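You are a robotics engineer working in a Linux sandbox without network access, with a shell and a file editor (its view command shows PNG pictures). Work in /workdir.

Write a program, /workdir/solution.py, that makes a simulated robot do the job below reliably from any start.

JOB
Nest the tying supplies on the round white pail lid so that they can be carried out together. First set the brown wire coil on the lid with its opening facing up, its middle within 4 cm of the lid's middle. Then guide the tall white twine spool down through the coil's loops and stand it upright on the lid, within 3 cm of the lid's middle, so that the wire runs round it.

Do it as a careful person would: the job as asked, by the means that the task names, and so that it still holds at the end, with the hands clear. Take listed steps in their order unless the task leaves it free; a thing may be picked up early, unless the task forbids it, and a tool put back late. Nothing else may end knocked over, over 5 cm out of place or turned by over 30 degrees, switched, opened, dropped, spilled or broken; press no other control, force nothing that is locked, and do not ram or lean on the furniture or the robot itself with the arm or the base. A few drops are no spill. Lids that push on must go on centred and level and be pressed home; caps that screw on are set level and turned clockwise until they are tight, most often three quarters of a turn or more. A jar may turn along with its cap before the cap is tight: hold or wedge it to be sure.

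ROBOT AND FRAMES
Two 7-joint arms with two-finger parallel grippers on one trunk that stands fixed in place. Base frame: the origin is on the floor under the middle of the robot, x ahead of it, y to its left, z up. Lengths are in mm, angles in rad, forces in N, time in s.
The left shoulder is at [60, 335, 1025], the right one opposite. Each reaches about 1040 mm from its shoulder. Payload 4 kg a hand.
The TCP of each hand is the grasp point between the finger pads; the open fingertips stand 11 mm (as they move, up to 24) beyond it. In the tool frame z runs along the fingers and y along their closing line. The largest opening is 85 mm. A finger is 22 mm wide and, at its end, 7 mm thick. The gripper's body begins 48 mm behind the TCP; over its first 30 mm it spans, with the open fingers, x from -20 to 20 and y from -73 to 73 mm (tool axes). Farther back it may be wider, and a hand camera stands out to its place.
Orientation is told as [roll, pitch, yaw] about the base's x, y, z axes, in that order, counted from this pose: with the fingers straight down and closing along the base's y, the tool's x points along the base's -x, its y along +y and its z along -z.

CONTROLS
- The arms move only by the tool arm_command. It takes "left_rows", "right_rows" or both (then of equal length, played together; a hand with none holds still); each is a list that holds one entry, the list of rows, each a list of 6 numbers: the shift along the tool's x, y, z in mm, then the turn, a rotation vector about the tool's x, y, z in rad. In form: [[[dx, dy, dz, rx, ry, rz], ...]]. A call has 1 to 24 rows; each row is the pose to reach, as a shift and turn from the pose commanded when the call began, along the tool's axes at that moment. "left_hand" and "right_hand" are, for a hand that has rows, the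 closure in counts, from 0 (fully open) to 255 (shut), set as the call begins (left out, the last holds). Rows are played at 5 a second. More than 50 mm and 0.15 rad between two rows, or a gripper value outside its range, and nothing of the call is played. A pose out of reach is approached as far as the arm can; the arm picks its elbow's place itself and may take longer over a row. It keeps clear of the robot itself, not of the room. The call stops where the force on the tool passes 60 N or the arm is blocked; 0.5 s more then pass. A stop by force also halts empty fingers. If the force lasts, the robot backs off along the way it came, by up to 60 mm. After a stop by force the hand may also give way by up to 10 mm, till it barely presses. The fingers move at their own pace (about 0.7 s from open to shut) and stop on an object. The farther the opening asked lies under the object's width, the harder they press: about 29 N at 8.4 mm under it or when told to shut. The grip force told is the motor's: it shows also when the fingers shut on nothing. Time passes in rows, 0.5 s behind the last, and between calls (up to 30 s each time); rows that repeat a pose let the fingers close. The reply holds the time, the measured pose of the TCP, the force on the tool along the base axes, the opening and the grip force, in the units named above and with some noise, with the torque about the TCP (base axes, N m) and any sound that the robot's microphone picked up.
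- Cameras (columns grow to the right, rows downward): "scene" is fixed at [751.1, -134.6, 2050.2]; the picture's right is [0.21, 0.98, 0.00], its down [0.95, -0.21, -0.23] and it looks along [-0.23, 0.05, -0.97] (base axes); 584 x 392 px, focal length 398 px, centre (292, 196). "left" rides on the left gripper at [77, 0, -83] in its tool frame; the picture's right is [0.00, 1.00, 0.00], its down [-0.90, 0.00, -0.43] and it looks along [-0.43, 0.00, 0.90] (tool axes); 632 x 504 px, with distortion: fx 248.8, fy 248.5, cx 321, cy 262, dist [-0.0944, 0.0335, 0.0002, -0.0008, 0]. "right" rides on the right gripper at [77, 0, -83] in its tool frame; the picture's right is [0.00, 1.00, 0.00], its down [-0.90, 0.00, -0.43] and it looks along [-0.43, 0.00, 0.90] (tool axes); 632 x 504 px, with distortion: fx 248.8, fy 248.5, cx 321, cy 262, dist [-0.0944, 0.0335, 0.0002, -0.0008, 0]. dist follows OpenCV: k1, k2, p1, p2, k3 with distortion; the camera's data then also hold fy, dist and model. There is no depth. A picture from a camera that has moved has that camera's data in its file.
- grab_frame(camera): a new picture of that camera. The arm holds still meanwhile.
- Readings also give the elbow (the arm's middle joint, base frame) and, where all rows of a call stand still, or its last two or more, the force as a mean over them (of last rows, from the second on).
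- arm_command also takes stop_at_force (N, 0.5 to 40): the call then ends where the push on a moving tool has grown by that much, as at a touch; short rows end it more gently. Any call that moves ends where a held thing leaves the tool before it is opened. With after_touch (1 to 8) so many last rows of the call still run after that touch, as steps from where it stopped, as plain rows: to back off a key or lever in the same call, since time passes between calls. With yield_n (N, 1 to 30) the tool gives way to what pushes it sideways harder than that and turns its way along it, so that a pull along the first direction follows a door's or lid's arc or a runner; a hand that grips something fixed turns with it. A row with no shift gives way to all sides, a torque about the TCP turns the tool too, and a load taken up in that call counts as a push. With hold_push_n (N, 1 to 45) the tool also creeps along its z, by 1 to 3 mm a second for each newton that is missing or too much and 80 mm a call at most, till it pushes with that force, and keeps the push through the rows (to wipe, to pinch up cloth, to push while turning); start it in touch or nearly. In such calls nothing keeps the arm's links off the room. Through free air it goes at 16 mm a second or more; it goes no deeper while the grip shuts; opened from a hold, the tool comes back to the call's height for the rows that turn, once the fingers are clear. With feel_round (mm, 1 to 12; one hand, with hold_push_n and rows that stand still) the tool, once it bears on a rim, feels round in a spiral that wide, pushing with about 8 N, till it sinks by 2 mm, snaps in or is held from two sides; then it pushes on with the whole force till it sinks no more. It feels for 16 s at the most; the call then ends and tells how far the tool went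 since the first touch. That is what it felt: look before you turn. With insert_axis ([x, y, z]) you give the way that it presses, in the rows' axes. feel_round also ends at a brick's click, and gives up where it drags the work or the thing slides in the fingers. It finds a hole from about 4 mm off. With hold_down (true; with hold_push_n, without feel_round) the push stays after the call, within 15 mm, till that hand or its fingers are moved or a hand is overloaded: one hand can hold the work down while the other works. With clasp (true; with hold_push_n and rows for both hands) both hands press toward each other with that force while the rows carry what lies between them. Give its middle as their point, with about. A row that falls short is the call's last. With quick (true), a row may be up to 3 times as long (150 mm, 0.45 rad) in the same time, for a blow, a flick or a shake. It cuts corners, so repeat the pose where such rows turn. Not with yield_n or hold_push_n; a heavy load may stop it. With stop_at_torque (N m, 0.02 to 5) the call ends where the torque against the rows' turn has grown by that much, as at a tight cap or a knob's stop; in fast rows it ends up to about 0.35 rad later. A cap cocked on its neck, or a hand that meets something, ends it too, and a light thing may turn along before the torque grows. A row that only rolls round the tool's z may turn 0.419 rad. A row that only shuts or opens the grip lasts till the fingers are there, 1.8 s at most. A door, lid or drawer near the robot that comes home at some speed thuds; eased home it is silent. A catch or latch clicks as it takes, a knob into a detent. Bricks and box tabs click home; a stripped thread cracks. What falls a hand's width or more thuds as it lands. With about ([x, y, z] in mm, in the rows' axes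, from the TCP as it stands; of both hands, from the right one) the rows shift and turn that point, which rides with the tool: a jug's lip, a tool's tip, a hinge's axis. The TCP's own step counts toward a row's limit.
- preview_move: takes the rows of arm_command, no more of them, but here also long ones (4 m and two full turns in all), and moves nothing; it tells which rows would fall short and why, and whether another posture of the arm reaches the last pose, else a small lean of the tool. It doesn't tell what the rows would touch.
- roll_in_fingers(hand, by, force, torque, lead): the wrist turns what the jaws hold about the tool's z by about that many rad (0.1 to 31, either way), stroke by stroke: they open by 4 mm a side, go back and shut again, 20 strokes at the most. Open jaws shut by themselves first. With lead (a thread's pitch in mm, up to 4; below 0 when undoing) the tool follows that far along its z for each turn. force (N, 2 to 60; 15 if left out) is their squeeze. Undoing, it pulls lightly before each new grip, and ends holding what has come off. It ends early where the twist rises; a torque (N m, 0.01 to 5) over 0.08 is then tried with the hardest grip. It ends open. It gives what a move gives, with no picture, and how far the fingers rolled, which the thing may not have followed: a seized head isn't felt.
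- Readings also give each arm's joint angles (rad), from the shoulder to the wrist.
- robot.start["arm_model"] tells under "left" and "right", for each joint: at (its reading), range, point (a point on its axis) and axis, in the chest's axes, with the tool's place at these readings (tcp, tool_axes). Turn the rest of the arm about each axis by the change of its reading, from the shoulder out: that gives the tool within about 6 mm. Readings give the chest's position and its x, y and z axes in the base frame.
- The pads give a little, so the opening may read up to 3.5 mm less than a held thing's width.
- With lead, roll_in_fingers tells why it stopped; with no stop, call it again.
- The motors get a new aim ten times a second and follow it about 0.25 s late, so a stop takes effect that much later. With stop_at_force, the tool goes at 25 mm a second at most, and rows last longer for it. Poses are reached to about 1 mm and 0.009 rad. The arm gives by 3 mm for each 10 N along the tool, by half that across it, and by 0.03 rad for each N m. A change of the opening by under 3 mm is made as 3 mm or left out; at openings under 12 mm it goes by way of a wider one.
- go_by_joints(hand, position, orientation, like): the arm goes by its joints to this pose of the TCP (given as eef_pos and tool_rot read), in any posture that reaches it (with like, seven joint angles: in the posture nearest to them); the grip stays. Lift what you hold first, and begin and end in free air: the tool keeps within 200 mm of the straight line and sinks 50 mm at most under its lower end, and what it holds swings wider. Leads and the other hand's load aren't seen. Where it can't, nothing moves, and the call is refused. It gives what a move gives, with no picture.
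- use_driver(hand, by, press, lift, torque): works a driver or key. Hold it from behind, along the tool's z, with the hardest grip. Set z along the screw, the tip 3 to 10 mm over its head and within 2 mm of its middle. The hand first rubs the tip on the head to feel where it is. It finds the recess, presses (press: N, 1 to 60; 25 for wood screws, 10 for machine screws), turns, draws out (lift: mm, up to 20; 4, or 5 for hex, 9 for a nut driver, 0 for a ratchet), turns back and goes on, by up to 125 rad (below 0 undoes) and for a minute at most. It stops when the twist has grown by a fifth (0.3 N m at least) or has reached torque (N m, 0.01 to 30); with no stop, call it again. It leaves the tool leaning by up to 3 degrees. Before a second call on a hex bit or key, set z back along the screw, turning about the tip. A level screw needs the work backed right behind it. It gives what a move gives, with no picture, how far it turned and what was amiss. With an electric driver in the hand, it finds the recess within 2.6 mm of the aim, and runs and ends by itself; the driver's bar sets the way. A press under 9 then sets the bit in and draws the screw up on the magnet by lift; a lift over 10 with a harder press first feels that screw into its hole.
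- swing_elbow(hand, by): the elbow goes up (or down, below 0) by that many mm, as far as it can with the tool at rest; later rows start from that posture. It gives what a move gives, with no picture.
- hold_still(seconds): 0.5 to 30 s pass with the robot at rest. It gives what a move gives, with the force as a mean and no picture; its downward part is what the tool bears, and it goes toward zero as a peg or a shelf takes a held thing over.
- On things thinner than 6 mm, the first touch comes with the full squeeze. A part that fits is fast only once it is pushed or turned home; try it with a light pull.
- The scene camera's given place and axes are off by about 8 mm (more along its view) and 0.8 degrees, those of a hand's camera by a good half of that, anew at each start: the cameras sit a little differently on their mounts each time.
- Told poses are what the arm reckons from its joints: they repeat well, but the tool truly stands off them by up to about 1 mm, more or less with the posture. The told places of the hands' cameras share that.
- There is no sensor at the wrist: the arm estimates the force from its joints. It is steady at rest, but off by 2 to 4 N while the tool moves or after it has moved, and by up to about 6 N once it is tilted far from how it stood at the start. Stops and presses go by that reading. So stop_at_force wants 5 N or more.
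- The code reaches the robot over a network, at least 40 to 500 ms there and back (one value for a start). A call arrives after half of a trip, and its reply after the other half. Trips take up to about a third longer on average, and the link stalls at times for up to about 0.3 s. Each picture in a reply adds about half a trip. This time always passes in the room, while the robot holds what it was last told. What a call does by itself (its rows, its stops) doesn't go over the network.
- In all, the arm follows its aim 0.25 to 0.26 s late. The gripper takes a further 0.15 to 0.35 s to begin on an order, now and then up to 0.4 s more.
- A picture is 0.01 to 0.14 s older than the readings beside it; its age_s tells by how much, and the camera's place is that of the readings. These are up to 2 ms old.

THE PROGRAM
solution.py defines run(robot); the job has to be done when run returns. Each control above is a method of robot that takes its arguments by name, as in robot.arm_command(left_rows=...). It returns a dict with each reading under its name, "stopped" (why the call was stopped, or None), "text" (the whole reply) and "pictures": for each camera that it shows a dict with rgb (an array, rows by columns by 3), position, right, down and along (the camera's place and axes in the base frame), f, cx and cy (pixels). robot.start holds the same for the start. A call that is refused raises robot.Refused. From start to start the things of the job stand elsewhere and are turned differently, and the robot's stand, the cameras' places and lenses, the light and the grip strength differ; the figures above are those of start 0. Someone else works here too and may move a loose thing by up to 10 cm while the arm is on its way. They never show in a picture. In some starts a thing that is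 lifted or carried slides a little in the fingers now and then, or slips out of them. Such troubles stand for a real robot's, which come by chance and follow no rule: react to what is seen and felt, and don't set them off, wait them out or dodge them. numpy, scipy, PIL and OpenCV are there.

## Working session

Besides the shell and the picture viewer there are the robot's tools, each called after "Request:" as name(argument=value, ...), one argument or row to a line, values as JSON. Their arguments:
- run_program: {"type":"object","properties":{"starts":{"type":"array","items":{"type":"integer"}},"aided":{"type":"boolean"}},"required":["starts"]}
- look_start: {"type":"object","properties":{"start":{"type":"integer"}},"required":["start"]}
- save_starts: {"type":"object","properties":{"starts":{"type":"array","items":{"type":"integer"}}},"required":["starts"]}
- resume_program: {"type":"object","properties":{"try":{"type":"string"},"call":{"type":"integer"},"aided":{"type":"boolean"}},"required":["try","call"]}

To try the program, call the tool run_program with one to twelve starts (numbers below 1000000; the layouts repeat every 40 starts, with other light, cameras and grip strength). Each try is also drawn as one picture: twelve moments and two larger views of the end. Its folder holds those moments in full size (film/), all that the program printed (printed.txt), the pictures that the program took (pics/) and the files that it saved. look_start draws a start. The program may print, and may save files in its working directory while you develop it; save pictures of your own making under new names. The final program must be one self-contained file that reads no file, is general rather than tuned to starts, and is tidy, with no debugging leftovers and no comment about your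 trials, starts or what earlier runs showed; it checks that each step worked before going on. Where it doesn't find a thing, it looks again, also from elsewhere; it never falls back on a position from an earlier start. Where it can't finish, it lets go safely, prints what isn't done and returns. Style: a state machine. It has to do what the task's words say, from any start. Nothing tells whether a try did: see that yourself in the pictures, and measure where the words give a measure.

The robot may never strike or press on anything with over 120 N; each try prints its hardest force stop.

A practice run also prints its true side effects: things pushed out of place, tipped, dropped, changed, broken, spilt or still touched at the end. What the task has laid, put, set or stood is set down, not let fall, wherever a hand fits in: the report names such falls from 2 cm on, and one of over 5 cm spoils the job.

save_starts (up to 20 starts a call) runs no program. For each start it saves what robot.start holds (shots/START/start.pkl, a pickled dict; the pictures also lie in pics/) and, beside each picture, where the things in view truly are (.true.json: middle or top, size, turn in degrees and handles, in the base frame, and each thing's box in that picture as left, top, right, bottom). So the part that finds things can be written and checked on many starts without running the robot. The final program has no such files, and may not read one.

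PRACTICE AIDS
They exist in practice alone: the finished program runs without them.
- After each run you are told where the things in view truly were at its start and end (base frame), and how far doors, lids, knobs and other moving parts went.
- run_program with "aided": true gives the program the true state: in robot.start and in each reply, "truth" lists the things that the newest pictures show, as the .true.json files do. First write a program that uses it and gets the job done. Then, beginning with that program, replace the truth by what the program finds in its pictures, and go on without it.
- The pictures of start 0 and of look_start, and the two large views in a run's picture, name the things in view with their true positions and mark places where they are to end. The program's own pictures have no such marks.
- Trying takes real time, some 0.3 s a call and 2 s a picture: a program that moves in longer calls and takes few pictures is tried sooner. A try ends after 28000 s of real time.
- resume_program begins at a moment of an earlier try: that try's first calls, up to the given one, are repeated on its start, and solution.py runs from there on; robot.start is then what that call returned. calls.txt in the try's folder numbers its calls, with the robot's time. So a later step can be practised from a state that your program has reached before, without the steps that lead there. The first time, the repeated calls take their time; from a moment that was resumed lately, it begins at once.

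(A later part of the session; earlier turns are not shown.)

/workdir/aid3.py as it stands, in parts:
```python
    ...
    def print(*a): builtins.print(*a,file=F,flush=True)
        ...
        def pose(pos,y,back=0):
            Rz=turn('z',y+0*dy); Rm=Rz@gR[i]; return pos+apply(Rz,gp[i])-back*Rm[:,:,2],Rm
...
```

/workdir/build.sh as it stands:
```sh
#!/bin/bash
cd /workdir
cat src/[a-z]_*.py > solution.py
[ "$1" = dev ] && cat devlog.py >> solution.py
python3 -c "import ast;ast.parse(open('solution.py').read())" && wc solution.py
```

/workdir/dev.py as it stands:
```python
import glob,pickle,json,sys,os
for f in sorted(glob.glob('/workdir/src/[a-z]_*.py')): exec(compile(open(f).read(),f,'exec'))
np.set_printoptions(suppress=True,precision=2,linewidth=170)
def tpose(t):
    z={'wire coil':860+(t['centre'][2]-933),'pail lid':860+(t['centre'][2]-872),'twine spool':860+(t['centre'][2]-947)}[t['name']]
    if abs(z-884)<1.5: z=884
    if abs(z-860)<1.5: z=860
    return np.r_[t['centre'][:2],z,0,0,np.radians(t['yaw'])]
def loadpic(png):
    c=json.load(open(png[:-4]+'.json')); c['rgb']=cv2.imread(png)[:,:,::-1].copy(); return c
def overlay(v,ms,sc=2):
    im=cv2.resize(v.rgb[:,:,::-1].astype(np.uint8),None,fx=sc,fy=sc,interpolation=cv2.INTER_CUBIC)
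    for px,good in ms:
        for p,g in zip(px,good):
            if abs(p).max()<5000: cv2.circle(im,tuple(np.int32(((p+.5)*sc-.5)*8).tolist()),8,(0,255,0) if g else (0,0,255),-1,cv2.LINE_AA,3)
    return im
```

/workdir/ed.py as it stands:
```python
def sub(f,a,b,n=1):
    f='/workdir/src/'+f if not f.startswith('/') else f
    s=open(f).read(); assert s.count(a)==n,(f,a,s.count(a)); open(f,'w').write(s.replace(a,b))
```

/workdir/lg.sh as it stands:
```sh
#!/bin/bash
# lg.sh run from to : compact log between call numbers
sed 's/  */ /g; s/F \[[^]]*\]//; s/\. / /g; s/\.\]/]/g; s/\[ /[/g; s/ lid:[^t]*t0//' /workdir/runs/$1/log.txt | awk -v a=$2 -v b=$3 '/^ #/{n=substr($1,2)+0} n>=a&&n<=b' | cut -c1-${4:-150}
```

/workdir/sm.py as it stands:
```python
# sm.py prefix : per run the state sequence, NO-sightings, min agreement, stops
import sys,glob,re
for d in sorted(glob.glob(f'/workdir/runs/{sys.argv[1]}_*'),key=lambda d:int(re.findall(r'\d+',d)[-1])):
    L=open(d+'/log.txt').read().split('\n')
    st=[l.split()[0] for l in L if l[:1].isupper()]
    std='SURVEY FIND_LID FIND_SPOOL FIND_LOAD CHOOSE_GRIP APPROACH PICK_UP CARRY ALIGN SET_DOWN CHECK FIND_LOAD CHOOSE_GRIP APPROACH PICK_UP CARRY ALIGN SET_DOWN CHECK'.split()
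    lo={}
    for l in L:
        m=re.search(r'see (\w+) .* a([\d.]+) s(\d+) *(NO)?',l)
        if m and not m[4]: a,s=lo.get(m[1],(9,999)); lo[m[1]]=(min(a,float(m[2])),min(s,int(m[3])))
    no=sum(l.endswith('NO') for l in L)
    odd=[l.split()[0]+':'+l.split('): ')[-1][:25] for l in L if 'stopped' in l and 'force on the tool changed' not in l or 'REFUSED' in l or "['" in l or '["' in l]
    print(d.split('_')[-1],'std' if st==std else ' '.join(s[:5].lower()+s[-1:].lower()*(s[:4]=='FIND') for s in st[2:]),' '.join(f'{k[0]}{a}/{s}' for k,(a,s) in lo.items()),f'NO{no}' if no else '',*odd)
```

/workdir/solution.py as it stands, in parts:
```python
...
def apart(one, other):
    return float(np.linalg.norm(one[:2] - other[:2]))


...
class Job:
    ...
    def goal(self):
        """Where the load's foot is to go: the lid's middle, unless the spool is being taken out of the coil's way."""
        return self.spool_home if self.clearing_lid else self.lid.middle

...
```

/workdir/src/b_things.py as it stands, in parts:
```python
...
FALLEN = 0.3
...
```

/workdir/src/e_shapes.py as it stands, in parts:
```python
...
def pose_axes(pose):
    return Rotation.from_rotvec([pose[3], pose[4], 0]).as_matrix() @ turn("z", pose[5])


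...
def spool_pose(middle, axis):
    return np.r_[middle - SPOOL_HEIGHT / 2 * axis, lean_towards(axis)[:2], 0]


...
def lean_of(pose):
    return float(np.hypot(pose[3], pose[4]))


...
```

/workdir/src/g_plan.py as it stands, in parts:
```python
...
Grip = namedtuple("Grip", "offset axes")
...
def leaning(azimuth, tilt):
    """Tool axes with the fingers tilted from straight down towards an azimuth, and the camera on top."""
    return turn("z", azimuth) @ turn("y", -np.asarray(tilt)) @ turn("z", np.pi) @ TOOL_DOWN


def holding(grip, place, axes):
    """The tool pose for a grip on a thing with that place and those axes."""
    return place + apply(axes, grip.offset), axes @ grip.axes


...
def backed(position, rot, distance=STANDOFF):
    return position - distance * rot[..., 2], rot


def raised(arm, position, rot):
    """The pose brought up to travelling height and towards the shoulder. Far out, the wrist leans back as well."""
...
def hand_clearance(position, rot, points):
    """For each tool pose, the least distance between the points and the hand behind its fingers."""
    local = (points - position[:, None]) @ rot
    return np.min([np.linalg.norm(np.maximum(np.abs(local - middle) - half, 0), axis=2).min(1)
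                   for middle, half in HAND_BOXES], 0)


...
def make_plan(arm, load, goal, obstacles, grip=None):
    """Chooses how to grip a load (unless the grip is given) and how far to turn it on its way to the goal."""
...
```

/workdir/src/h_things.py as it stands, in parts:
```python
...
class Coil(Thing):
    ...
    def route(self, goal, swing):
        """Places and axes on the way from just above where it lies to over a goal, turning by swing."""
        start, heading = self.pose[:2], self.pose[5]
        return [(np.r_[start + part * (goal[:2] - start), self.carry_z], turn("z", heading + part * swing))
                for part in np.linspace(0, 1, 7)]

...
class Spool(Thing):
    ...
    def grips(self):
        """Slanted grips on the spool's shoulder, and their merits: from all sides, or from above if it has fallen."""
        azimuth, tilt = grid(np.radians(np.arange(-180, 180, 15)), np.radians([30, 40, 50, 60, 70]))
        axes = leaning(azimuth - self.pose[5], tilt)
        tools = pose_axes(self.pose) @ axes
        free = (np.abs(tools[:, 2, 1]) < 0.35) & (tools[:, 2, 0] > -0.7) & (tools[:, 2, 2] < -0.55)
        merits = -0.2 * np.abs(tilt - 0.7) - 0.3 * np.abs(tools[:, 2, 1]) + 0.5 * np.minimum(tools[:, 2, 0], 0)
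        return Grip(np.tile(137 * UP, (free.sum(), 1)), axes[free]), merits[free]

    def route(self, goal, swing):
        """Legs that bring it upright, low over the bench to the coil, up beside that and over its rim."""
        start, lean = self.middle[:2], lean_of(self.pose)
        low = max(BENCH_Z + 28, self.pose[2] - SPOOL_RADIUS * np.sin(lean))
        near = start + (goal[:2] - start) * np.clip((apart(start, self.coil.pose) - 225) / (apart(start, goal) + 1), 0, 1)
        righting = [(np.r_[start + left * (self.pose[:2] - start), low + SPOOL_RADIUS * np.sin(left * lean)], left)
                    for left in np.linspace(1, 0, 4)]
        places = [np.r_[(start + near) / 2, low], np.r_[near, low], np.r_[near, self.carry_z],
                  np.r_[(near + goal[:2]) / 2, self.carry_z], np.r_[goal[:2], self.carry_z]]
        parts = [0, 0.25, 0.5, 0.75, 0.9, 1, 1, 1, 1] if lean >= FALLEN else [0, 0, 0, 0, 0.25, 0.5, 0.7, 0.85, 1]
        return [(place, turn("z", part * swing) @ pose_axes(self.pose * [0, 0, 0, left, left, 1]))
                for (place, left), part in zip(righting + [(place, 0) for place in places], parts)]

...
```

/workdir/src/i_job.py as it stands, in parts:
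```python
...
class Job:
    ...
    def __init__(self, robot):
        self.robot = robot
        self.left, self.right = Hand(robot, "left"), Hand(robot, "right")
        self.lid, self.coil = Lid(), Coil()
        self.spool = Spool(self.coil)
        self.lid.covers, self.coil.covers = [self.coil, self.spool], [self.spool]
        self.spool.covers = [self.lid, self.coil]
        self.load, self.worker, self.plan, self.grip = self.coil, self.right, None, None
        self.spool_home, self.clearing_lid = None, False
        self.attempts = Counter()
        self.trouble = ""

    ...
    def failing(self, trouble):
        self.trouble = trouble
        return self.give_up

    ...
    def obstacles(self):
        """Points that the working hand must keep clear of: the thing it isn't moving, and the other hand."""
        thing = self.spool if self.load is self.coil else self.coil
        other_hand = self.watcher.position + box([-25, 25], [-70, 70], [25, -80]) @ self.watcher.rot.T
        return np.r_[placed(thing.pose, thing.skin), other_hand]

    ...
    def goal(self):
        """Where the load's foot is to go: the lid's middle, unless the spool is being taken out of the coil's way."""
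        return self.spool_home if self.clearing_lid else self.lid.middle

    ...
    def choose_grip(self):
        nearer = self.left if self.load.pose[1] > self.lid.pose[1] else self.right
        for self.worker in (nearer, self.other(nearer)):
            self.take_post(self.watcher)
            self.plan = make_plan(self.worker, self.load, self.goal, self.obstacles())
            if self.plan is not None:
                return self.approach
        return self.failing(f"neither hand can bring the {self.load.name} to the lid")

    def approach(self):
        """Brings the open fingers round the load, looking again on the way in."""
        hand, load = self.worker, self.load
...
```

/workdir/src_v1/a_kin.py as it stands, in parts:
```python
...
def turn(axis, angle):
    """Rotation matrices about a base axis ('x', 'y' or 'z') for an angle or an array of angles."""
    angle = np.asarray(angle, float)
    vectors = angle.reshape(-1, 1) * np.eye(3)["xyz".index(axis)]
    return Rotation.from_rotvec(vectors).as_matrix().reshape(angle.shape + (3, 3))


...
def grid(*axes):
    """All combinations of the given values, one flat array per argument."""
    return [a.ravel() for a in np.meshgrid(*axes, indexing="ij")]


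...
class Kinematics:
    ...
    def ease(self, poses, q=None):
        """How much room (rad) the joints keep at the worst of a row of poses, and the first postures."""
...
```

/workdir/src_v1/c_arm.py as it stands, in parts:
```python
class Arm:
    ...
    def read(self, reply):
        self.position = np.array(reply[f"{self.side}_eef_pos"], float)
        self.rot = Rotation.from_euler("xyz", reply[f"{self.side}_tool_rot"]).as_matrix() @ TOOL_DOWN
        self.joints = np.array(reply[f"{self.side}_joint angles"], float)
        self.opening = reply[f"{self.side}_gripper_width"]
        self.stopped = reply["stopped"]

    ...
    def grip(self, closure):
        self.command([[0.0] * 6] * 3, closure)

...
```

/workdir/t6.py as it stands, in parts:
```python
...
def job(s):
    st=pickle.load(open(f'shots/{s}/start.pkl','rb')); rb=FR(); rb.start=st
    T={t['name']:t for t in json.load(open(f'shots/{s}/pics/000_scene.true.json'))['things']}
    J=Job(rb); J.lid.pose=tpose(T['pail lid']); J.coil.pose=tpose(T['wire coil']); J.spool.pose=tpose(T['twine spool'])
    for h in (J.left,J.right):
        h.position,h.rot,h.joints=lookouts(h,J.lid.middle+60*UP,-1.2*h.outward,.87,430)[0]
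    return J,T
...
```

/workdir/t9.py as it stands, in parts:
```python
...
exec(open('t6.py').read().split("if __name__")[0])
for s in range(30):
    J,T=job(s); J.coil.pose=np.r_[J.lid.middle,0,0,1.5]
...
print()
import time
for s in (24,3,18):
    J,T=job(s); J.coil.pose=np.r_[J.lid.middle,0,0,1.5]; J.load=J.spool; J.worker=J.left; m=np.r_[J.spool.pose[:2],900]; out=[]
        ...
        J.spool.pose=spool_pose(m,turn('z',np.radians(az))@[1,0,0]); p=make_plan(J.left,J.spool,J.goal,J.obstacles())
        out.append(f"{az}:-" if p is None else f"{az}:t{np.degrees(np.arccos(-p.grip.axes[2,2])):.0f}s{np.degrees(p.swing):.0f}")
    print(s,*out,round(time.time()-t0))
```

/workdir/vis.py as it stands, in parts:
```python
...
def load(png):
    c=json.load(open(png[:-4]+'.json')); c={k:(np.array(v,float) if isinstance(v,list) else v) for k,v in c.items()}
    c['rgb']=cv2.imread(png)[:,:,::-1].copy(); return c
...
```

```bash
cd /workdir && ls shots/0/pics; python3 -c "
import json,glob
for s in (0,8):
  for f in sorted(glob.glob(f'shots/{s}/pics/*.true.json')): print(f,[t['name'] for t in json.load(open(f))['things']])
"; sed -i 's/    print(s,round(min(best)\[0\]),min(best)\[1\],end=.; .)/    if best: print(s,round(min(best)[0]),min(best)[1],end="; ")/' t9.py; OMP_NUM_THREADS=1 python3 t9.py
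```

```text
000_left.json
000_left.png
000_left.true.json
000_right.json
000_right.png
000_right.true.json
000_scene.json
000_scene.png
000_scene.true.json
shots/0/pics/000_left.true.json ['wire coil', 'pail lid', 'twine spool']
shots/0/pics/000_right.true.json ['wire coil', 'pail lid', 'twine spool']
shots/0/pics/000_scene.true.json ['wire coil', 'pail lid', 'twine spool']
shots/8/pics/000_left.true.json ['wire coil', 'pail lid', 'twine spool', 'glass stirring rod', 'lye beaker', 'fuel beaker']
shots/8/pics/000_right.true.json ['wire coil', 'pail lid', 'twine spool', 'glass stirring rod', 'lye beaker', 'fuel beaker']
shots/8/pics/000_scene.true.json ['wire coil', 'pail lid', 'twine spool', 'glass stirring rod', 'lye beaker', 'fuel beaker']
4 153 fuel beaker; 5 171 fuel beaker; 6 167 tag roll; 7 186 tag roll; 8 85 fuel beaker; 9 194 fuel beaker; 10 40 tag roll; 11 155 fuel beaker; 12 348 fuel beaker; 13 75 tag roll; 14 376 lye beaker; 15 86 tag roll; 16 177 tag roll; 17 116 fuel beaker; 18 205 tag roll; 19 142 fuel beaker; 20 313 lye beaker; 22 264 lye beaker; 23 174 fuel beaker; 24 96 tag roll; 25 233 fuel beaker; 26 182 fuel beaker; 27 235 tag roll; 28 58 tag roll; 29 156 tag roll; 
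24 0:- 30:- 60:- 90:t60s-180 120:t50s-180 150:t50s-105 180:- 210:- 240:t50s60 270:t50s30 300:t50s0 330:t60s-75 1
3 0:- 30:- 60:- 90:t50s-45 120:t50s-90 150:t50s-120 180:t50s-165 210:t50s90 240:t50s60 270:t50s30 300:t50s0 330:- 1
18 0:t70s-105 30:t60s-135 60:t50s-165 90:t50s-60 120:t50s-90 150:- 180:t60s105 210:- 240:- 270:- 300:- 330:- 1
```

```bash
cd /workdir && cat > t10.py <<'E'
exec(open('t6.py').read().split("if __name__")[0])
for s,azs in ((24,(0,30,60,180,210)),(18,(150,210,270,330))):
  J,T=job(s); J.coil.pose=np.r_[J.lid.middle,0,0,1.5]; J.load=load=J.spool; J.worker=arm=J.left; m=np.r_[J.spool.pose[:2],900]; goal=J.goal
  if s==24: print(arm.kin.limits.T)
  for az in azs:
    load.pose=spool_pose(m,turn('z',np.radians(az))@[1,0,0])
    grips, merits = load.grips()
    index, swing = grid(np.arange(len(merits)), load.swings)
    grips = Grip(grips.offset[index], grips.axes[index])
    way = load.route(goal, swing)
    taken = holding(grips, load.pose[:3], pose_axes(load.pose))
    set_down = holding(grips, goal, way[-1][1])
    path = [raised(arm, *backed(*taken)), backed(*taken),taken, *(holding(grips, *stage) for stage in way), set_down, backed(*set_down)]
    cl=np.min([hand_clearance(*pose, J.obstacles()) for pose in path], 0)
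    print(s,az,len(merits),[round(float(arm.kin.ease(path[:k])[0].max()),2) for k in range(1,len(path)+1)],'clear',cl.max().round(),(cl>5).mean().round(2))
E
OMP_NUM_THREADS=1 python3 t10.py
```

```text
[[-3.05 -2.2  -3.05  0.03 -3.05 -2.04 -3.05]
 [ 3.05  2.2   3.05  2.53  3.05  2.04  3.05]]
24 0 9 [0.05, 0.05, 0.05, 0.05, 0.05, 0.05, 0.05, 0.05, 0.05, 0.05, 0.05, 0.05, 0.05, 0.05] clear 65.0 0.68
24 30 9 [-0.14, -0.15, -0.15, -0.15, -0.15, -0.15, -0.15, -0.15, -0.15, -0.15, -0.15, -0.15, -0.15, -0.15] clear 65.0 0.68
24 60 9 [-0.04, -0.04, -0.04, -0.04, -0.04, -0.04, -0.04, -0.04, -0.04, -0.04, -0.04, -0.04, -0.04, -0.04] clear 65.0 0.68
24 180 9 [0.49, 0.49, 0.46, 0.46, 0.46, 0.44, 0.44, 0.44, 0.42, 0.31, 0.19, 0.11, 0.11, 0.08] clear 65.0 0.66
24 210 9 [0.37, 0.37, 0.37, 0.37, 0.37, 0.3, 0.3, 0.22, 0.22, 0.22, 0.11, 0.1, 0.08, 0.04] clear 65.0 0.65
18 150 9 [0.5, 0.43, 0.25, 0.25, 0.25, 0.25, 0.25, 0.25, 0.2, 0.2, 0.2, 0.16, 0.16, -0.03] clear 65.0 0.64
18 210 9 [0.48, 0.48, 0.35, 0.35, 0.35, 0.35, 0.35, 0.35, 0.35, 0.35, 0.35, 0.35, 0.28, 0.28] clear 0.0 0.0
18 270 9 [0.42, 0.42, 0.42, 0.42, 0.42, 0.42, 0.42, 0.38, 0.36, 0.34, 0.34, 0.34, 0.28, 0.28] clear 0.0 0.0
18 330 9 [0.02, 0.02, 0.02, 0.02, 0.02, 0.02, 0.02, 0.02, 0.02, 0.02, 0.02, 0.02, 0.02, 0.02] clear 13.0 0.21
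```

```bash
cd /workdir && python3 - <<'E'
from ed import sub
sub('h_things.py','''        azimuth, tilt = grid(np.radians(np.arange(-180, 180, 15)), np.radians([30, 40, 50, 60, 70]))
        axes = leaning(azimuth - self.pose[5], tilt)
''','''        azimuth, tilt, roll = grid(np.radians(np.arange(-180, 180, 15)), np.radians(np.arange(30, 91, 10)), [0, np.pi])
        axes = leaning(azimuth - self.pose[5], tilt) @ turn("z", roll)
''')
sub('h_things.py','''        merits = -0.2 * np.abs(tilt - 0.7) - 0.3 * np.abs(tools[:, 2, 1]) + 0.5 * np.minimum(tools[:, 2, 0], 0)
''','''        merits = -0.2 * np.abs(tilt - 0.7) - 0.3 * np.abs(tools[:, 2, 1]) + 0.3 * np.minimum(tools[:, 2, 0], 0) - roll / 10
''')
s=open('src/i_job.py').read().replace('clearing_lid','parking'); open('src/i_job.py','w').write(s)
sub('i_job.py','''unless the spool is being taken out of the coil's way."""''','''unless the spool is first to be stood on the bench."""''')
sub('i_job.py','''                return self.approach
        return self.failing(f"neither''','''                return self.approach
        if self.load is self.spool and not self.parking and lean_of(self.spool.pose) >= FALLEN:
            self.parking = True
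            return self.choose_grip
        return self.failing(f"neither''')
s=open('t9.py').read(); s=s[:s.index('for s in range(30)')]+s[s.index('import time'):]
s=s.replace('''        out.append(f"{az}:-" if p is None else f"{az}:t''','''        k=''
        if p is None: J.spool_home=np.r_[m[:2],860]; k='P'; p=make_plan(J.left,J.spool,J.spool_home,J.obstacles())
        if p is not None and p.grip.axes[2,0]<0: k+='F'
        out.append(f"{az}:-" if p is None else f"{az}:{k}t''').replace('(24,3,18)','(24,3,18,8,27)')
open('t9.py','w').write(s)
E
OMP_NUM_THREADS=1 python3 t9.py
```

```text
24 0:Pt80s105 30:Pt90s75 60:Pt90s60 90:t60s-180 120:t50s-180 150:t50s-105 180:Pt70s-90 210:Pt70s-150 240:t50s60 270:Ft40s30 300:t50s0 330:t50s-75 7
3 0:Pt90s-30 30:Pt90s30 60:Pt90s0 90:t50s-45 120:t50s-90 150:t50s-120 180:t50s-165 210:t50s90 240:t50s60 270:t50s30 300:t50s0 330:Pt90s60 7
18 0:t70s-105 30:t60s-135 60:t50s-165 90:Ft40s-60 120:Ft40s120 150:PFt70s120 180:t60s105 210:- 240:- 270:- 300:- 330:Pt90s-45 7
8 0:Pt90s-45 30:Pt90s-30 60:Pt80s30 90:t50s-15 120:t50s-60 150:t50s-105 180:PFt60s135 210:Ft50s180 240:t50s60 270:t50s0 300:t60s-45 330:Pt90s-15 7
27 0:t70s-150 30:t60s-135 60:t50s-30 90:Ft40s135 120:Ft40s90 150:PFt80s135 180:PFt80s105 210:t60s75 240:t50s30 270:PFt90s15 300:PFt90s0 330:t80s-120 7
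```

```bash
cd /workdir && python3 - <<'E'
from ed import sub
sub('h_things.py','''        places = [np.r_[(start + near) / 2, low], np.r_[near, low], np.r_[near, self.carry_z],
                  np.r_[(near + goal[:2]) / 2, self.carry_z], np.r_[goal[:2], self.carry_z]]
''','''        high = self.carry_z if min(apart(start, self.coil.pose), apart(goal, self.coil.pose)) < 200 else low
        places = [np.r_[(start + near) / 2, low], np.r_[near, low], np.r_[near, high],
                  np.r_[(near + goal[:2]) / 2, high], np.r_[goal[:2], high]]
''')
E
cat runs/011_start9/printed.txt | tail -5; tail -30 runs/011_start9/solution.py; ./build.sh dev
```

```text
0 -9: w4.4/4.4 t24 dz-32 | -6: w4.4/4.4 t2 dz-3 | -3: w4.8/4.8 t1 dz-2 | 3: w4.8/4.8 t1 dz-2 | 6: w4.8/4.8 t1 dz-9 | 9: w4.8/4.8 t3 dz-5 | 12: w4.4/4.4 t3 dz-5 | 16: w4.4/4.4 t4 dz-6 | 20: w4.4/4.4 t1 dz-2 | 25: w4.8/4.8 t1 dz-2 | 30: w4.8/4.8 t1 dz-2
30 -12: w4.8/4.8 t23 dz-31 | -9: w4.4/4.4 t1 dz-2 | -6: w4.8/4.8 t0 dz-1 | 6: w4.8/4.8 t1 dz-2 | 9: w4.8/4.8 t1 dz-2 | 12: w4.8/4.8 t3 dz-5 | 16: w4.8/4.8 t2 dz-3 | 20: w4.8/4.8 t1 dz-1

    def give_up(self):
        undone = "the coil is not on the lid, and " if self.load is self.coil else ""
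        print(f"Not done: {undone}the spool does not stand inside the coil; {self.trouble}.")
        self.put_down()
        return None


def run(robot):
    Job(robot).run()

def run(robot):
    J=Job(robot); T={t['name']:t for t in robot.start['truth']}
    def tp(t): return np.r_[t['centre'][:2],860,0,0,np.radians(t['yaw'])]
    J.coil.pose=tp(T['wire coil']); J.lid.pose=tp(T['pail lid']); J.spool.pose=tp(T['twine spool'])
    H=J.right; J.take_post(J.left)
    p=make_plan(H,J.coil,J.lid.middle,J.obstacles()); flip=np.sign(p.grip.axes[1,1])*np.sign(coil_grip(np.array([10]),np.zeros(1),np.ones(1))[1][0,1,1])
    H.travel(*raised(H,*backed(*holding(p.grip,J.coil.pose[:3],pose_axes(J.coil.pose)))),p.joints)
    def truth():
        return [t for t in robot.grab_frame(camera='right')['truth'] if t['name']=='wire coil'][0]
    pose=J.coil.pose
    for lean,ds in ((0,(-9,-6,-3,3,6,9,12,16,20,25,30)),(30,(-12,-9,-6,6,9,12,16,20))):
        out=[]
        for d in ds:
            o,a=coil_grip(np.array([10]),np.radians([lean]),np.array([flip])); down=coil_grip(np.array([10]),np.zeros(1),np.array([flip]))[1][0,:,2]
            g=Grip(o[0]+d*down,a[0]); G=holding(g,pose[:3],pose_axes(pose))
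            H.move([backed(*G,60)],closure=100); H.move([G],step=12); z0=H.position[2]; H.grip(255); w0=H.opening
            H.shift(60*UP,step=18); t=truth(); out.append(f"{d}: w{w0}/{H.opening} t{t['tilt']} dz{t['centre'][2]-933-(H.position[2]-z0):.0f}")
            H.shift((z0-H.position[2])*UP,step=12); H.grip(100); H.move([backed(H.position,H.rot,60)],step=20); pose=tp(truth())
        print(lean,' | '.join(out))
 1324  7434 62400 solution.py
```

Request:
run_program(
  starts=[0,4,24,26,27,53],
  aided=true,
)

```text
start 0: the program ran to its end; ended at 134 s after 50 calls; force stops 0; side effects: none; picture: runs/015_start0/film.png
truly, at the start (base frame, mm): wire coil middle [759.0, -362.0, 933.0], turned 66.0 degrees; pail lid middle [649.0, 17.0, 872.0], turned -75.0 degrees; twine spool middle [545.0, 413.0, 947.0], turned -122.0 degrees
truly, at the end (base frame, mm): wire coil middle [650.0, 16.0, 957.0], turned 67.0 degrees; pail lid middle [649.0, 17.0, 872.0], turned -74.0 degrees; twine spool middle [649.0, 14.0, 971.0], turned -122.0 degrees; glass stirring rod middle [789.0, 322.0, 864.0], turned -173.0 degrees; tag roll middle [820.0, 478.0, 885.0], turned -175.0 degrees; fuel beaker middle [878.0, 162.0, 908.0], turned -85.0 degrees
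truly, parts that move: tube spinner switch turns from 0 (shut) to 70 (open) degrees: 0 at the start, 0 to 0 on the way, 0 at the end; burette stopcock turns from 0 (shut) to 90 (open) degrees: -0 at the start, -0 to -0 on the way, -0 at the end; stirrer hotplate stir switch turns from 0 (shut) to 70 (open) degrees: 0 at the start, 0 to 0 on the way, 0 at the end; stirrer hotplate heat dial turns from 0 (shut) to 140 (open) degrees: 0 at the start, 0 to 0 on the way, 0 at the end; acidity meter switch slides from 0 (shut) to 12 (open) mm: -0 at the start, -0 to -0 on the way, -0 at the end
Done: the coil lies on the lid and the spool stands inside it.

start 4: the program ran to its end; ended at 163 s after 65 calls; force stops 0; side effects: none; picture: runs/015_start4/film.png
truly, at the start (base frame, mm): wire coil middle [483.0, -446.0, 933.0], turned -143.0 degrees; pail lid middle [524.0, -3.0, 872.0], turned 57.0 degrees; twine spool middle [568.0, 405.0, 947.0], turned -119.0 degrees; glass stirring rod middle [673.0, 235.0, 864.0], turned 176.0 degrees; fuel beaker middle [731.0, 61.0, 908.0], turned -96.0 degrees
truly, at the end (base frame, mm): wire coil middle [523.0, -2.0, 957.0], turned -114.0 degrees; pail lid middle [524.0, -3.0, 872.0], turned 57.0 degrees; twine spool middle [525.0, -9.0, 971.0], turned -122.0 degrees; glass stirring rod middle [673.0, 235.0, 864.0], turned 176.0 degrees; lye beaker middle [701.0, -137.0, 895.0], turned -96.0 degrees; magnetic stir bar middle [711.0, -229.0, 864.0], turned -106.0 degrees; tag roll middle [733.0, 382.0, 885.0], turned 174.0 degrees; methanol beaker middle [780.0, -246.0, 908.0], turned -96.0 degrees; fuel beaker middle [731.0, 61.0, 908.0], turned -96.0 degrees; titration beaker middle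 [759.0, -455.0, 898.0], turned -96.0 degrees
truly, parts that move: acidity meter switch slides from 0 (shut) to 12 (open) mm: -0 at the start, -0 to -0 on the way, -0 at the end; bench scale tare key slides from 0 (shut) to 5 (open) mm: -0 at the start, -0 to -0 on the way, -0 at the end; label printer print key slides from 0 (shut) to 5 (open) mm: -0 at the start, -0 to -0 on the way, -0 at the end; stirrer hotplate stir switch turns from 0 (shut) to 70 (open) degrees: 0 at the start, 0 to 0 on the way, 0 at the end; flow cup cock turns from 0 (shut) to 90 (open) degrees: -0 at the start, -0 to -0 on the way, -0 at the end
Done: the coil lies on the lid and the spool stands inside it.

start 24: the program ran to its end; ended at 272 s after 101 calls; force stops 0; side effects: none; picture: runs/015_start24/film.png
truly, at the start (base frame, mm): wire coil middle [481.0, -183.0, 933.0], turned -83.0 degrees; pail lid middle [414.0, 135.0, 872.0], turned -87.0 degrees; twine spool middle [455.0, 593.0, 947.0], turned 164.0 degrees; tag roll middle [621.0, 492.0, 885.0], turned -175.0 degrees; lye beaker middle [685.0, -24.0, 895.0], turned -85.0 degrees; glass stirring rod middle [589.0, 337.0, 864.0], turned -173.0 degrees; fuel beaker middle [678.0, 176.0, 908.0], turned -85.0 degrees; magnetic stir bar middle [713.0, -112.0, 864.0], turned -95.0 degrees; acidity meter middle [599.0, 740.0, 871.0], turned -175.0 degrees; oil beaker middle [777.0, 74.0, 908.0], turned -85.0 degrees
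truly, at the end (base frame, mm): wire coil middle [414.0, 138.0, 956.0], turned -84.0 degrees; pail lid middle [414.0, 135.0, 872.0], turned -87.0 degrees; twine spool middle [415.0, 132.0, 971.0], turned 159.0 degrees; glass stirring rod middle [589.0, 337.0, 864.0], turned -173.0 degrees; tag roll middle [621.0, 492.0, 885.0], turned -175.0 degrees
truly, parts that move: acidity meter switch slides from 0 (shut) to 12 (open) mm: -0 at the start, -0 to -0 on the way, -0 at the end; bench scale tare key slides from 0 (shut) to 5 (open) mm: -0 at the start, -0 to -0 on the way, -0 at the end; label printer print key slides from 0 (shut) to 5 (open) mm: -0 at the start, -0 to -0 on the way, -0 at the end
Done: the coil lies on the lid and the spool stands inside it.

start 26: the program ran to its end; ended at 189 s after 68 calls; force stops 0; side effects: none; picture: runs/015_start26/film.png
truly, at the start (base frame, mm): wire coil middle [568.0, -422.0, 933.0], turned 63.0 degrees; pail lid middle [468.0, 46.0, 872.0], turned 30.0 degrees; twine spool middle [479.0, 366.0, 947.0], turned -36.0 degrees; glass stirring rod middle [624.0, 303.0, 864.0], turned -172.0 degrees; fuel beaker middle [716.0, 144.0, 908.0], turned -84.0 degrees; lye beaker middle [726.0, -56.0, 895.0], turned -84.0 degrees; catch beaker middle [806.0, 243.0, 908.0], turned -84.0 degrees; oil beaker middle [816.0, 43.0, 908.0], turned -84.0 degrees
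truly, at the end (base frame, mm): wire coil middle [468.0, 50.0, 957.0], turned 78.0 degrees; pail lid middle [468.0, 46.0, 872.0], turned 30.0 degrees; twine spool middle [470.0, 43.0, 971.0], turned -36.0 degrees; glass stirring rod middle [624.0, 303.0, 864.0], turned -172.0 degrees; tag roll middle [654.0, 459.0, 885.0], turned -174.0 degrees
truly, parts that move: tube spinner switch turns from 0 (shut) to 70 (open) degrees: 0 at the start, 0 to 0 on the way, 0 at the end; stirrer hotplate stir switch turns from 0 (shut) to 70 (open) degrees: 0 at the start, 0 to 0 on the way, 0 at the end; stirrer hotplate heat dial turns from 0 (shut) to 140 (open) degrees: 0 at the start, 0 to 0 on the way, 0 at the end; flow cup cock turns from 0 (shut) to 90 (open) degrees: -0 at the start, -0 to -0 on the way, -0 at the end; acidity meter switch slides from 0 (shut) to 12 (open) mm: -0 at the start, -0 to -0 on the way, -0 at the end; bench scale tare key slides from 0 (shut) to 5 (open) mm: -0 at the start, -0 to -0 on the way, -0 at the end; label printer print key slides from 0 (shut) to 5 (open) mm: -0 at the start, -0 to -0 on the way, -0 at the end
Done: the coil lies on the lid and the spool stands inside it.

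start 27: the program ran to its end; ended at 163 s after 51 calls; force stops 0; side effects: none; picture: runs/015_start27/film.png
truly, at the start (base frame, mm): wire coil middle [457.0, -443.0, 933.0], turned -69.0 degrees; pail lid middle [414.0, -34.0, 872.0], turned 26.0 degrees; twine spool middle [360.0, 240.0, 947.0], turned 174.0 degrees; glass stirring rod middle [606.0, 192.0, 864.0], turned 178.0 degrees; fuel beaker middle [670.0, 20.0, 908.0], turned -94.0 degrees; tag roll middle [661.0, 341.0, 885.0], turned 176.0 degrees; catch beaker middle [776.0, 103.0, 908.0], turned -94.0 degrees; lye beaker middle [648.0, -179.0, 895.0], turned -94.0 degrees; oil beaker middle [753.0, -96.0, 908.0], turned -94.0 degrees
truly, at the end (base frame, mm): wire coil middle [413.0, -33.0, 957.0], turned -69.0 degrees; pail lid middle [414.0, -34.0, 872.0], turned 26.0 degrees; twine spool middle [414.0, -34.0, 971.0], turned 150.0 degrees; glass stirring rod middle [606.0, 192.0, 864.0], turned 178.0 degrees; lye beaker middle [648.0, -179.0, 895.0], turned -94.0 degrees; tag roll middle [661.0, 341.0, 885.0], turned 176.0 degrees; magnetic stir bar middle [662.0, -270.0, 864.0], turned -104.0 degrees
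Done: the coil lies on the lid and the spool stands inside it.

start 53: the program ran to its end; ended at 249 s after 99 calls; force stops 0; side effects: none; picture: runs/015_start53/film.png
truly, at the start (base frame, mm): wire coil middle [419.0, -110.0, 933.0], turned -86.0 degrees; pail lid middle [434.0, 196.0, 872.0], turned -95.0 degrees; twine spool middle [456.0, 463.0, 947.0], turned 76.0 degrees; lye beaker middle [681.0, 2.0, 895.0], turned -83.0 degrees; fuel beaker middle [667.0, 202.0, 908.0], turned -83.0 degrees; glass stirring rod middle [573.0, 359.0, 864.0], turned -171.0 degrees; tag roll middle [599.0, 516.0, 885.0], turned -173.0 degrees; magnetic stir bar middle [711.0, -85.0, 864.0], turned -93.0 degrees; oil beaker middle [769.0, 103.0, 908.0], turned -83.0 degrees
truly, at the end (base frame, mm): wire coil middle [433.0, 196.0, 956.0], turned -86.0 degrees; pail lid middle [434.0, 196.0, 872.0], turned -95.0 degrees; twine spool middle [433.0, 192.0, 971.0], turned 78.0 degrees; tag roll middle [599.0, 516.0, 885.0], turned -173.0 degrees; glass stirring rod middle [573.0, 359.0, 864.0], turned -171.0 degrees; acidity meter switch middle [578.0, 692.0, 886.0], slid to -0.0 (shut 0.0, open 12.0); lye beaker middle [681.0, 2.0, 895.0], turned -83.0 degrees; acidity meter middle [570.0, 762.0, 871.0], turned -173.0 degrees
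truly, parts that move: acidity meter switch slides from 0 (shut) to 12 (open) mm: -0 at the start, -0 to -0 on the way, -0 at the end; bench scale tare key slides from 0 (shut) to 5 (open) mm: -0 at the start, -0 to -0 on the way, -0 at the end; label printer print key slides from 0 (shut) to 5 (open) mm: -0 at the start, -0 to -0 on the way, -0 at the end
Done: the coil lies on the lid and the spool stands inside it.
```

```bash
cd /workdir; python3 sm.py 015; ./lg.sh 015_start24 37 80 135 | grep -v -E "go_by|plan"
```

```text
start0 std l0.87/53 s0.81/61 c0.95/98 
start4 find_l find_d choos appro pick_ carry align set_d check find_d choos appro pick_ recov check find_d choos appro pick_ carry align set_d check l0.98/55 s0.94/62 c0.92/59 
start24 find_l find_d choos appro pick_ carry align set_d check find_d choos appro pick_ recov check find_d choos appro pick_ carry recov check find_d choos appro pick_ recov check find_d choos appro pick_ carry align set_d check l0.91/59 s0.74/56 c0.93/65 
start26 find_l find_d choos appro pick_ carry align set_d check find_d choos appro pick_ carry recov check find_d choos appro pick_ carry align set_d check l0.8/52 s0.96/61 c0.95/60  #39:the held thing left the t
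start27 std l0.94/56 s0.79/55 c0.87/55 
start53 find_l find_d choos appro pick_ carry align set_d check find_d choos appro pick_ recov check find_d choos appro pick_ recov check find_d choos appro pick_ carry recov check find_d choos appro pick_ carry align set_d check l0.92/47 s0.97/65 c0.91/59  #72:the held thing left the t
 #37 arm_c left t124 [453.9 592.5 1001.1] w 79.2  
 #38 arm_c left t126 [454.1 591.6 1026.7] w 73.2  
RECOVER spool left
 #39 arm_c left t127 [453.4 592.2 1026.9] w 73.2  
 #40 arm_c left t128 [454.3 592.1 1026.8] w 73.2  stopped in row 3 (left hand): the force on the tool changed by as much as w 
 #41 arm_c left t130 [453.4 592.4 1026.8] w 85.2  
 #42 arm_c left t133 [401.9 562.6 1131 ] w 85.2  
CHECK spool left
 #44 look right coil:[414 137 957] y-84 t0 spool:[454 590 948] y165 t0
 see lid (412,133,859 l0 h0) a0.99 s69 
 see coil (414,138,883 l0 h-84) a0.96 s146 
FIND_LOAD spool left
 #46 look left coil:[414 137 957] y-84 t0 spool:[454 590 948] y165 t0
 see spool (453,589,864 l0 h0) a1.00 s90 
CHOOSE_GRIP spool left
APPROACH spool left
 #48 arm_c left t153 [401.5 558.5 1105.3] w 85.2  
 #49 look left coil:[414 137 957] y-84 t0 spool:[454 590 948] y165 t0
 see spool (453,589,864 l0 h0) a1.00 s90 
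 #50 arm_c left t155 [427.7 574.5 1053 ] w 85.2  
 #51 look left coil:[414 137 957] y-84 t0 spool:[454 590 948] y165 t0
 see spool (453,589,864 l0 h0) a0.74 s67 
 #52 arm_c left t158 [453.2 589.5 1001.9] w 85.2  
PICK_UP spool left
 #53 arm_c left t160 [453 589.9 1002.3] w 79.2  
 #54 arm_c left t162 [453 590.1 1025.5] w 79.2  
CARRY spool left
 #55 look right coil:[414 137 957] y-84 t0 spool:[454 590 948] y165 t1
 see lid (413,133,859 l0 h0) a0.99 s70 
 #56 arm_c left t166 [431.9 363.4 1025.7] w 73.5  
RECOVER spool left
 #57 arm_c left t167 [431.8 363.2 1025.8] w 73.5  
 #58 arm_c left t168 [432.4 362.9 1025.8] w 73.5  stopped in row 3 (left hand): the force on the tool changed by as much as w 
 #59 arm_c left t170 [432.4 362.9 1025.8] w 85.2  
 #60 arm_c left t172 [380.1 332.7 1129.8] w 84.9  
CHECK spool left
 #62 look right coil:[414 137 957] y-84 t0 spool:[434 365 948] y165 t0
 see lid (413,133,859 l0 h0) a1.00 s71 
 see coil (413,138,883 l0 h-84) a0.98 s141 
FIND_LOAD spool left
 #64 look left coil:[414 137 957] y-84 t0 spool:[434 365 948] y165 t0
 see spool (434,365,864 l0 h-0) a1.00 s90 
CHOOSE_GRIP spool left
APPROACH spool left
 #66 arm_c left t198 [382.5 395 1105 ] w 84.9  
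 #67 look left coil:[414 137 957] y-84 t0 spool:[434 365 948] y165 t0
 see spool (434,366,864 l0 h-0) a0.98 s88 
 #68 arm_c left t200 [407.9 380.9 1052.7] w 85.2  
 #69 look left coil:[414 137 957] y-84 t0 spool:[434 365 948] y165 t0
 see spool (434,366,864 l0 h-0) a1.00 s90 
 #70 arm_c left t204 [433.5 366.6 1001.3] w 84.9  
PICK_UP spool left
 #71 arm_c left t205 [433.4 366.6 1001.8] w 80.1  
 #72 arm_c left t207 [433.7 366.2 1026.2] w 73.2  
RECOVER spool left
 #73 arm_c left t208 [433.6 366.5 1026.3] w 73.5  
 #74 arm_c left t209 [433.4 366.5 1026.3] w 73.5  stopped in row 3 (left hand): the force on the tool changed by as much as w 
 #75 arm_c left t211 [433.4 366.5 1026.3] w 84.9  
 #76 arm_c left t214 [381.5 396.9 1130.1] w 84.9  
CHECK spool left
 #78 look right coil:[414 137 957] y-84 t0 spool:[434 365 948] y163 t0
 see lid (413,134,859 l0 h0) a0.99 s71 
 see coil (413,138,883 l0 h-84) a0.97 s140 
FIND_LOAD spool left
 #80 look left coil:[414 137 957] y-84 t0 spool:[434 365 948] y163 t0
 see spool (434,364,863 l0 h-0) a1.00 s90 
CHOOSE_GRIP spool left
APPROACH spool left
```

```bash
cd /workdir && ./lg.sh 015_start53 37 78 135 | grep -v -E "go_by|plan"; for s in 4 26; do ./lg.sh 015_start$s 37 46 135 | grep -v -E "go_by|plan|see"; done
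```

```text
 #37 arm_c left t115 [454.7 463.2 1024.8] w 74.0  
RECOVER spool left
 #38 arm_c left t116 [454.7 463.2 1024.7] w 74.0  
 #39 arm_c left t117 [455.1 463.3 1024.3] w 74.0  stopped in row 3 (left hand): the force on the tool changed by as much as w 
 #40 arm_c left t119 [455.1 463.3 1024.3] w 85.2  
 #41 arm_c left t121 [396.9 448.2 1128.6] w 85.2  
CHECK spool left
 #43 look right coil:[432 196 957] y-86 t0 spool:[457 462 948] y77 t0
 see lid (432,192,860 l0 h0) a0.97 s61 
 see coil (431,197,883 l0 h-86) a0.97 s144 
FIND_LOAD spool left
 #45 look left coil:[432 196 957] y-86 t0 spool:[457 462 948] y77 t0
 see spool (456,462,864 l0 h-0) a0.98 s88 
CHOOSE_GRIP spool left
APPROACH spool left
 #47 arm_c left t141 [399.1 447 1105.1] w 85.2  
 #48 look left coil:[432 196 957] y-86 t0 spool:[457 462 948] y77 t0
 see spool (456,462,864 l0 h-0) a0.98 s88 
 #49 arm_c left t142 [426.5 455.1 1052.3] w 85.2  
 #50 look left coil:[432 196 957] y-86 t0 spool:[457 462 948] y77 t0
 see spool (456,463,863 l0 h-0) a1.00 s90 
 #51 arm_c left t146 [455.6 463 1000.9] w 85.2  
PICK_UP spool left
 #52 arm_c left t147 [455.3 462.4 1000.7] w 79.2  
 #53 arm_c left t148 [456 462.4 1025.8] w 73.2  
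RECOVER spool left
 #54 arm_c left t150 [456.2 462.5 1025.8] w 73.2  
 #55 arm_c left t151 [455.9 462.4 1025.8] w 73.2  stopped in row 3 (left hand): the force on the tool changed by as much as w 
 #56 arm_c left t152 [455.8 462.4 1025.8] w 85.2  
 #57 arm_c left t155 [397.1 446.7 1130.1] w 85.2  
CHECK spool left
 #59 look right coil:[432 196 957] y-86 t0 spool:[458 462 948] y78 t0
 see lid (432,193,860 l0 h-0) a0.98 s64 
 see coil (431,197,883 l0 h-86) a0.97 s144 
FIND_LOAD spool left
 #61 look left coil:[432 196 957] y-86 t0 spool:[458 462 948] y78 t0
 see spool (457,462,864 l0 h-0) a0.98 s88 
CHOOSE_GRIP spool left
APPROACH spool left
 #63 arm_c left t174 [399.9 446.8 1105.2] w 85.2  
 #64 look left coil:[432 196 957] y-86 t0 spool:[458 462 948] y78 t0
 see spool (457,462,864 l0 h-0) a0.99 s89 
 #65 arm_c left t176 [427.9 454.3 1052.1] w 85.2  
 #66 look left coil:[432 196 957] y-86 t0 spool:[458 462 948] y78 t0
 see spool (457,463,863 l0 h-0) a1.00 s90 
 #67 arm_c left t179 [456.1 463 1000.8] w 85.2  
PICK_UP spool left
 #68 arm_c left t181 [456.1 462.9 1001.1] w 78.8  
 #69 arm_c left t183 [456.1 463 1024.7] w 78.8  
CARRY spool left
 #70 look right coil:[432 196 957] y-86 t0 spool:[458 462 971] y78 t0
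 see lid (433,193,859 l0 h-0) a0.98 s64 
 #71 arm_c left t184 [452.5 420.4 1026.3] w 79.2  
 #72 arm_c left t186 [452.9 421.1 1127.6] w 23.2  stopped in row 6 (left hand): the held thing left the tool; the commanded p 
RECOVER spool left
 #73 arm_c left t187 [452.9 421.1 1127.7] w 0.0  
 #74 arm_c left t189 [452.9 421 1127.7] w 85.2  
 #75 arm_c left t192 [394.5 405.3 1231.9] w 85.2  
CHECK spool left
 #77 look right coil:[432 196 957] y-86 t0 spool:[454 420 948] y78 t0
 see lid (432,193,859 l0 h-0) a0.98 s63 
 see coil (431,197,883 l0 h-86) a0.97 s143 
FIND_LOAD spool left
 #37 arm_c left t106 [566.1 406.2 1025.3] w 74.1  
RECOVER spool left
 #38 arm_c left t107 [566 406.2 1025.2] w 74.1  
 #39 arm_c left t108 [566.3 406 1024.4] w 74.1  stopped in row 3 (left hand): the force on the tool changed by as much as w 
 #40 arm_c left t110 [566.3 406 1024.4] w 84.9  
 #41 arm_c left t112 [528.3 473.3 1116.8] w 84.9  
CHECK spool left
 #43 look right coil:[523 -2 957] y-114 t0 spool:[568 406 948] y-120 t0
FIND_LOAD spool left
 #45 look left coil:[523 -2 957] y-114 t0 spool:[568 406 948] y-120 t0
CHOOSE_GRIP spool left
APPROACH spool left
 #37 arm_c left t110 [477.8 366.8 1024.5] w 79.9  
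CARRY spool left
 #38 look right coil:[468 50 957] y78 t0 spool:[480 366 972] y-36 t0
 #39 arm_c left t113 [474.6 274.7 1027.2] w 72.7  stopped in row 6 (left hand): the held thing left the tool; the commanded p 
RECOVER spool left
 #40 arm_c left t115 [474.7 274.9 1027.2] w 72.7  
 #41 arm_c left t116 [475.1 274.9 1027.2] w 72.7  
 #42 arm_c left t118 [475.4 275 1027.4] w 72.7  stopped in row 3 (left hand): the force on the tool changed by as much as w 
 #43 arm_c left t120 [474.4 274.8 1027.5] w 85.0  
 #44 arm_c left t123 [416.1 290.7 1131.2] w 85.0  
CHECK spool left
 #46 look right coil:[468 50 957] y78 t0 spool:[472 283 948] y-36 t0
FIND_LOAD spool left
```

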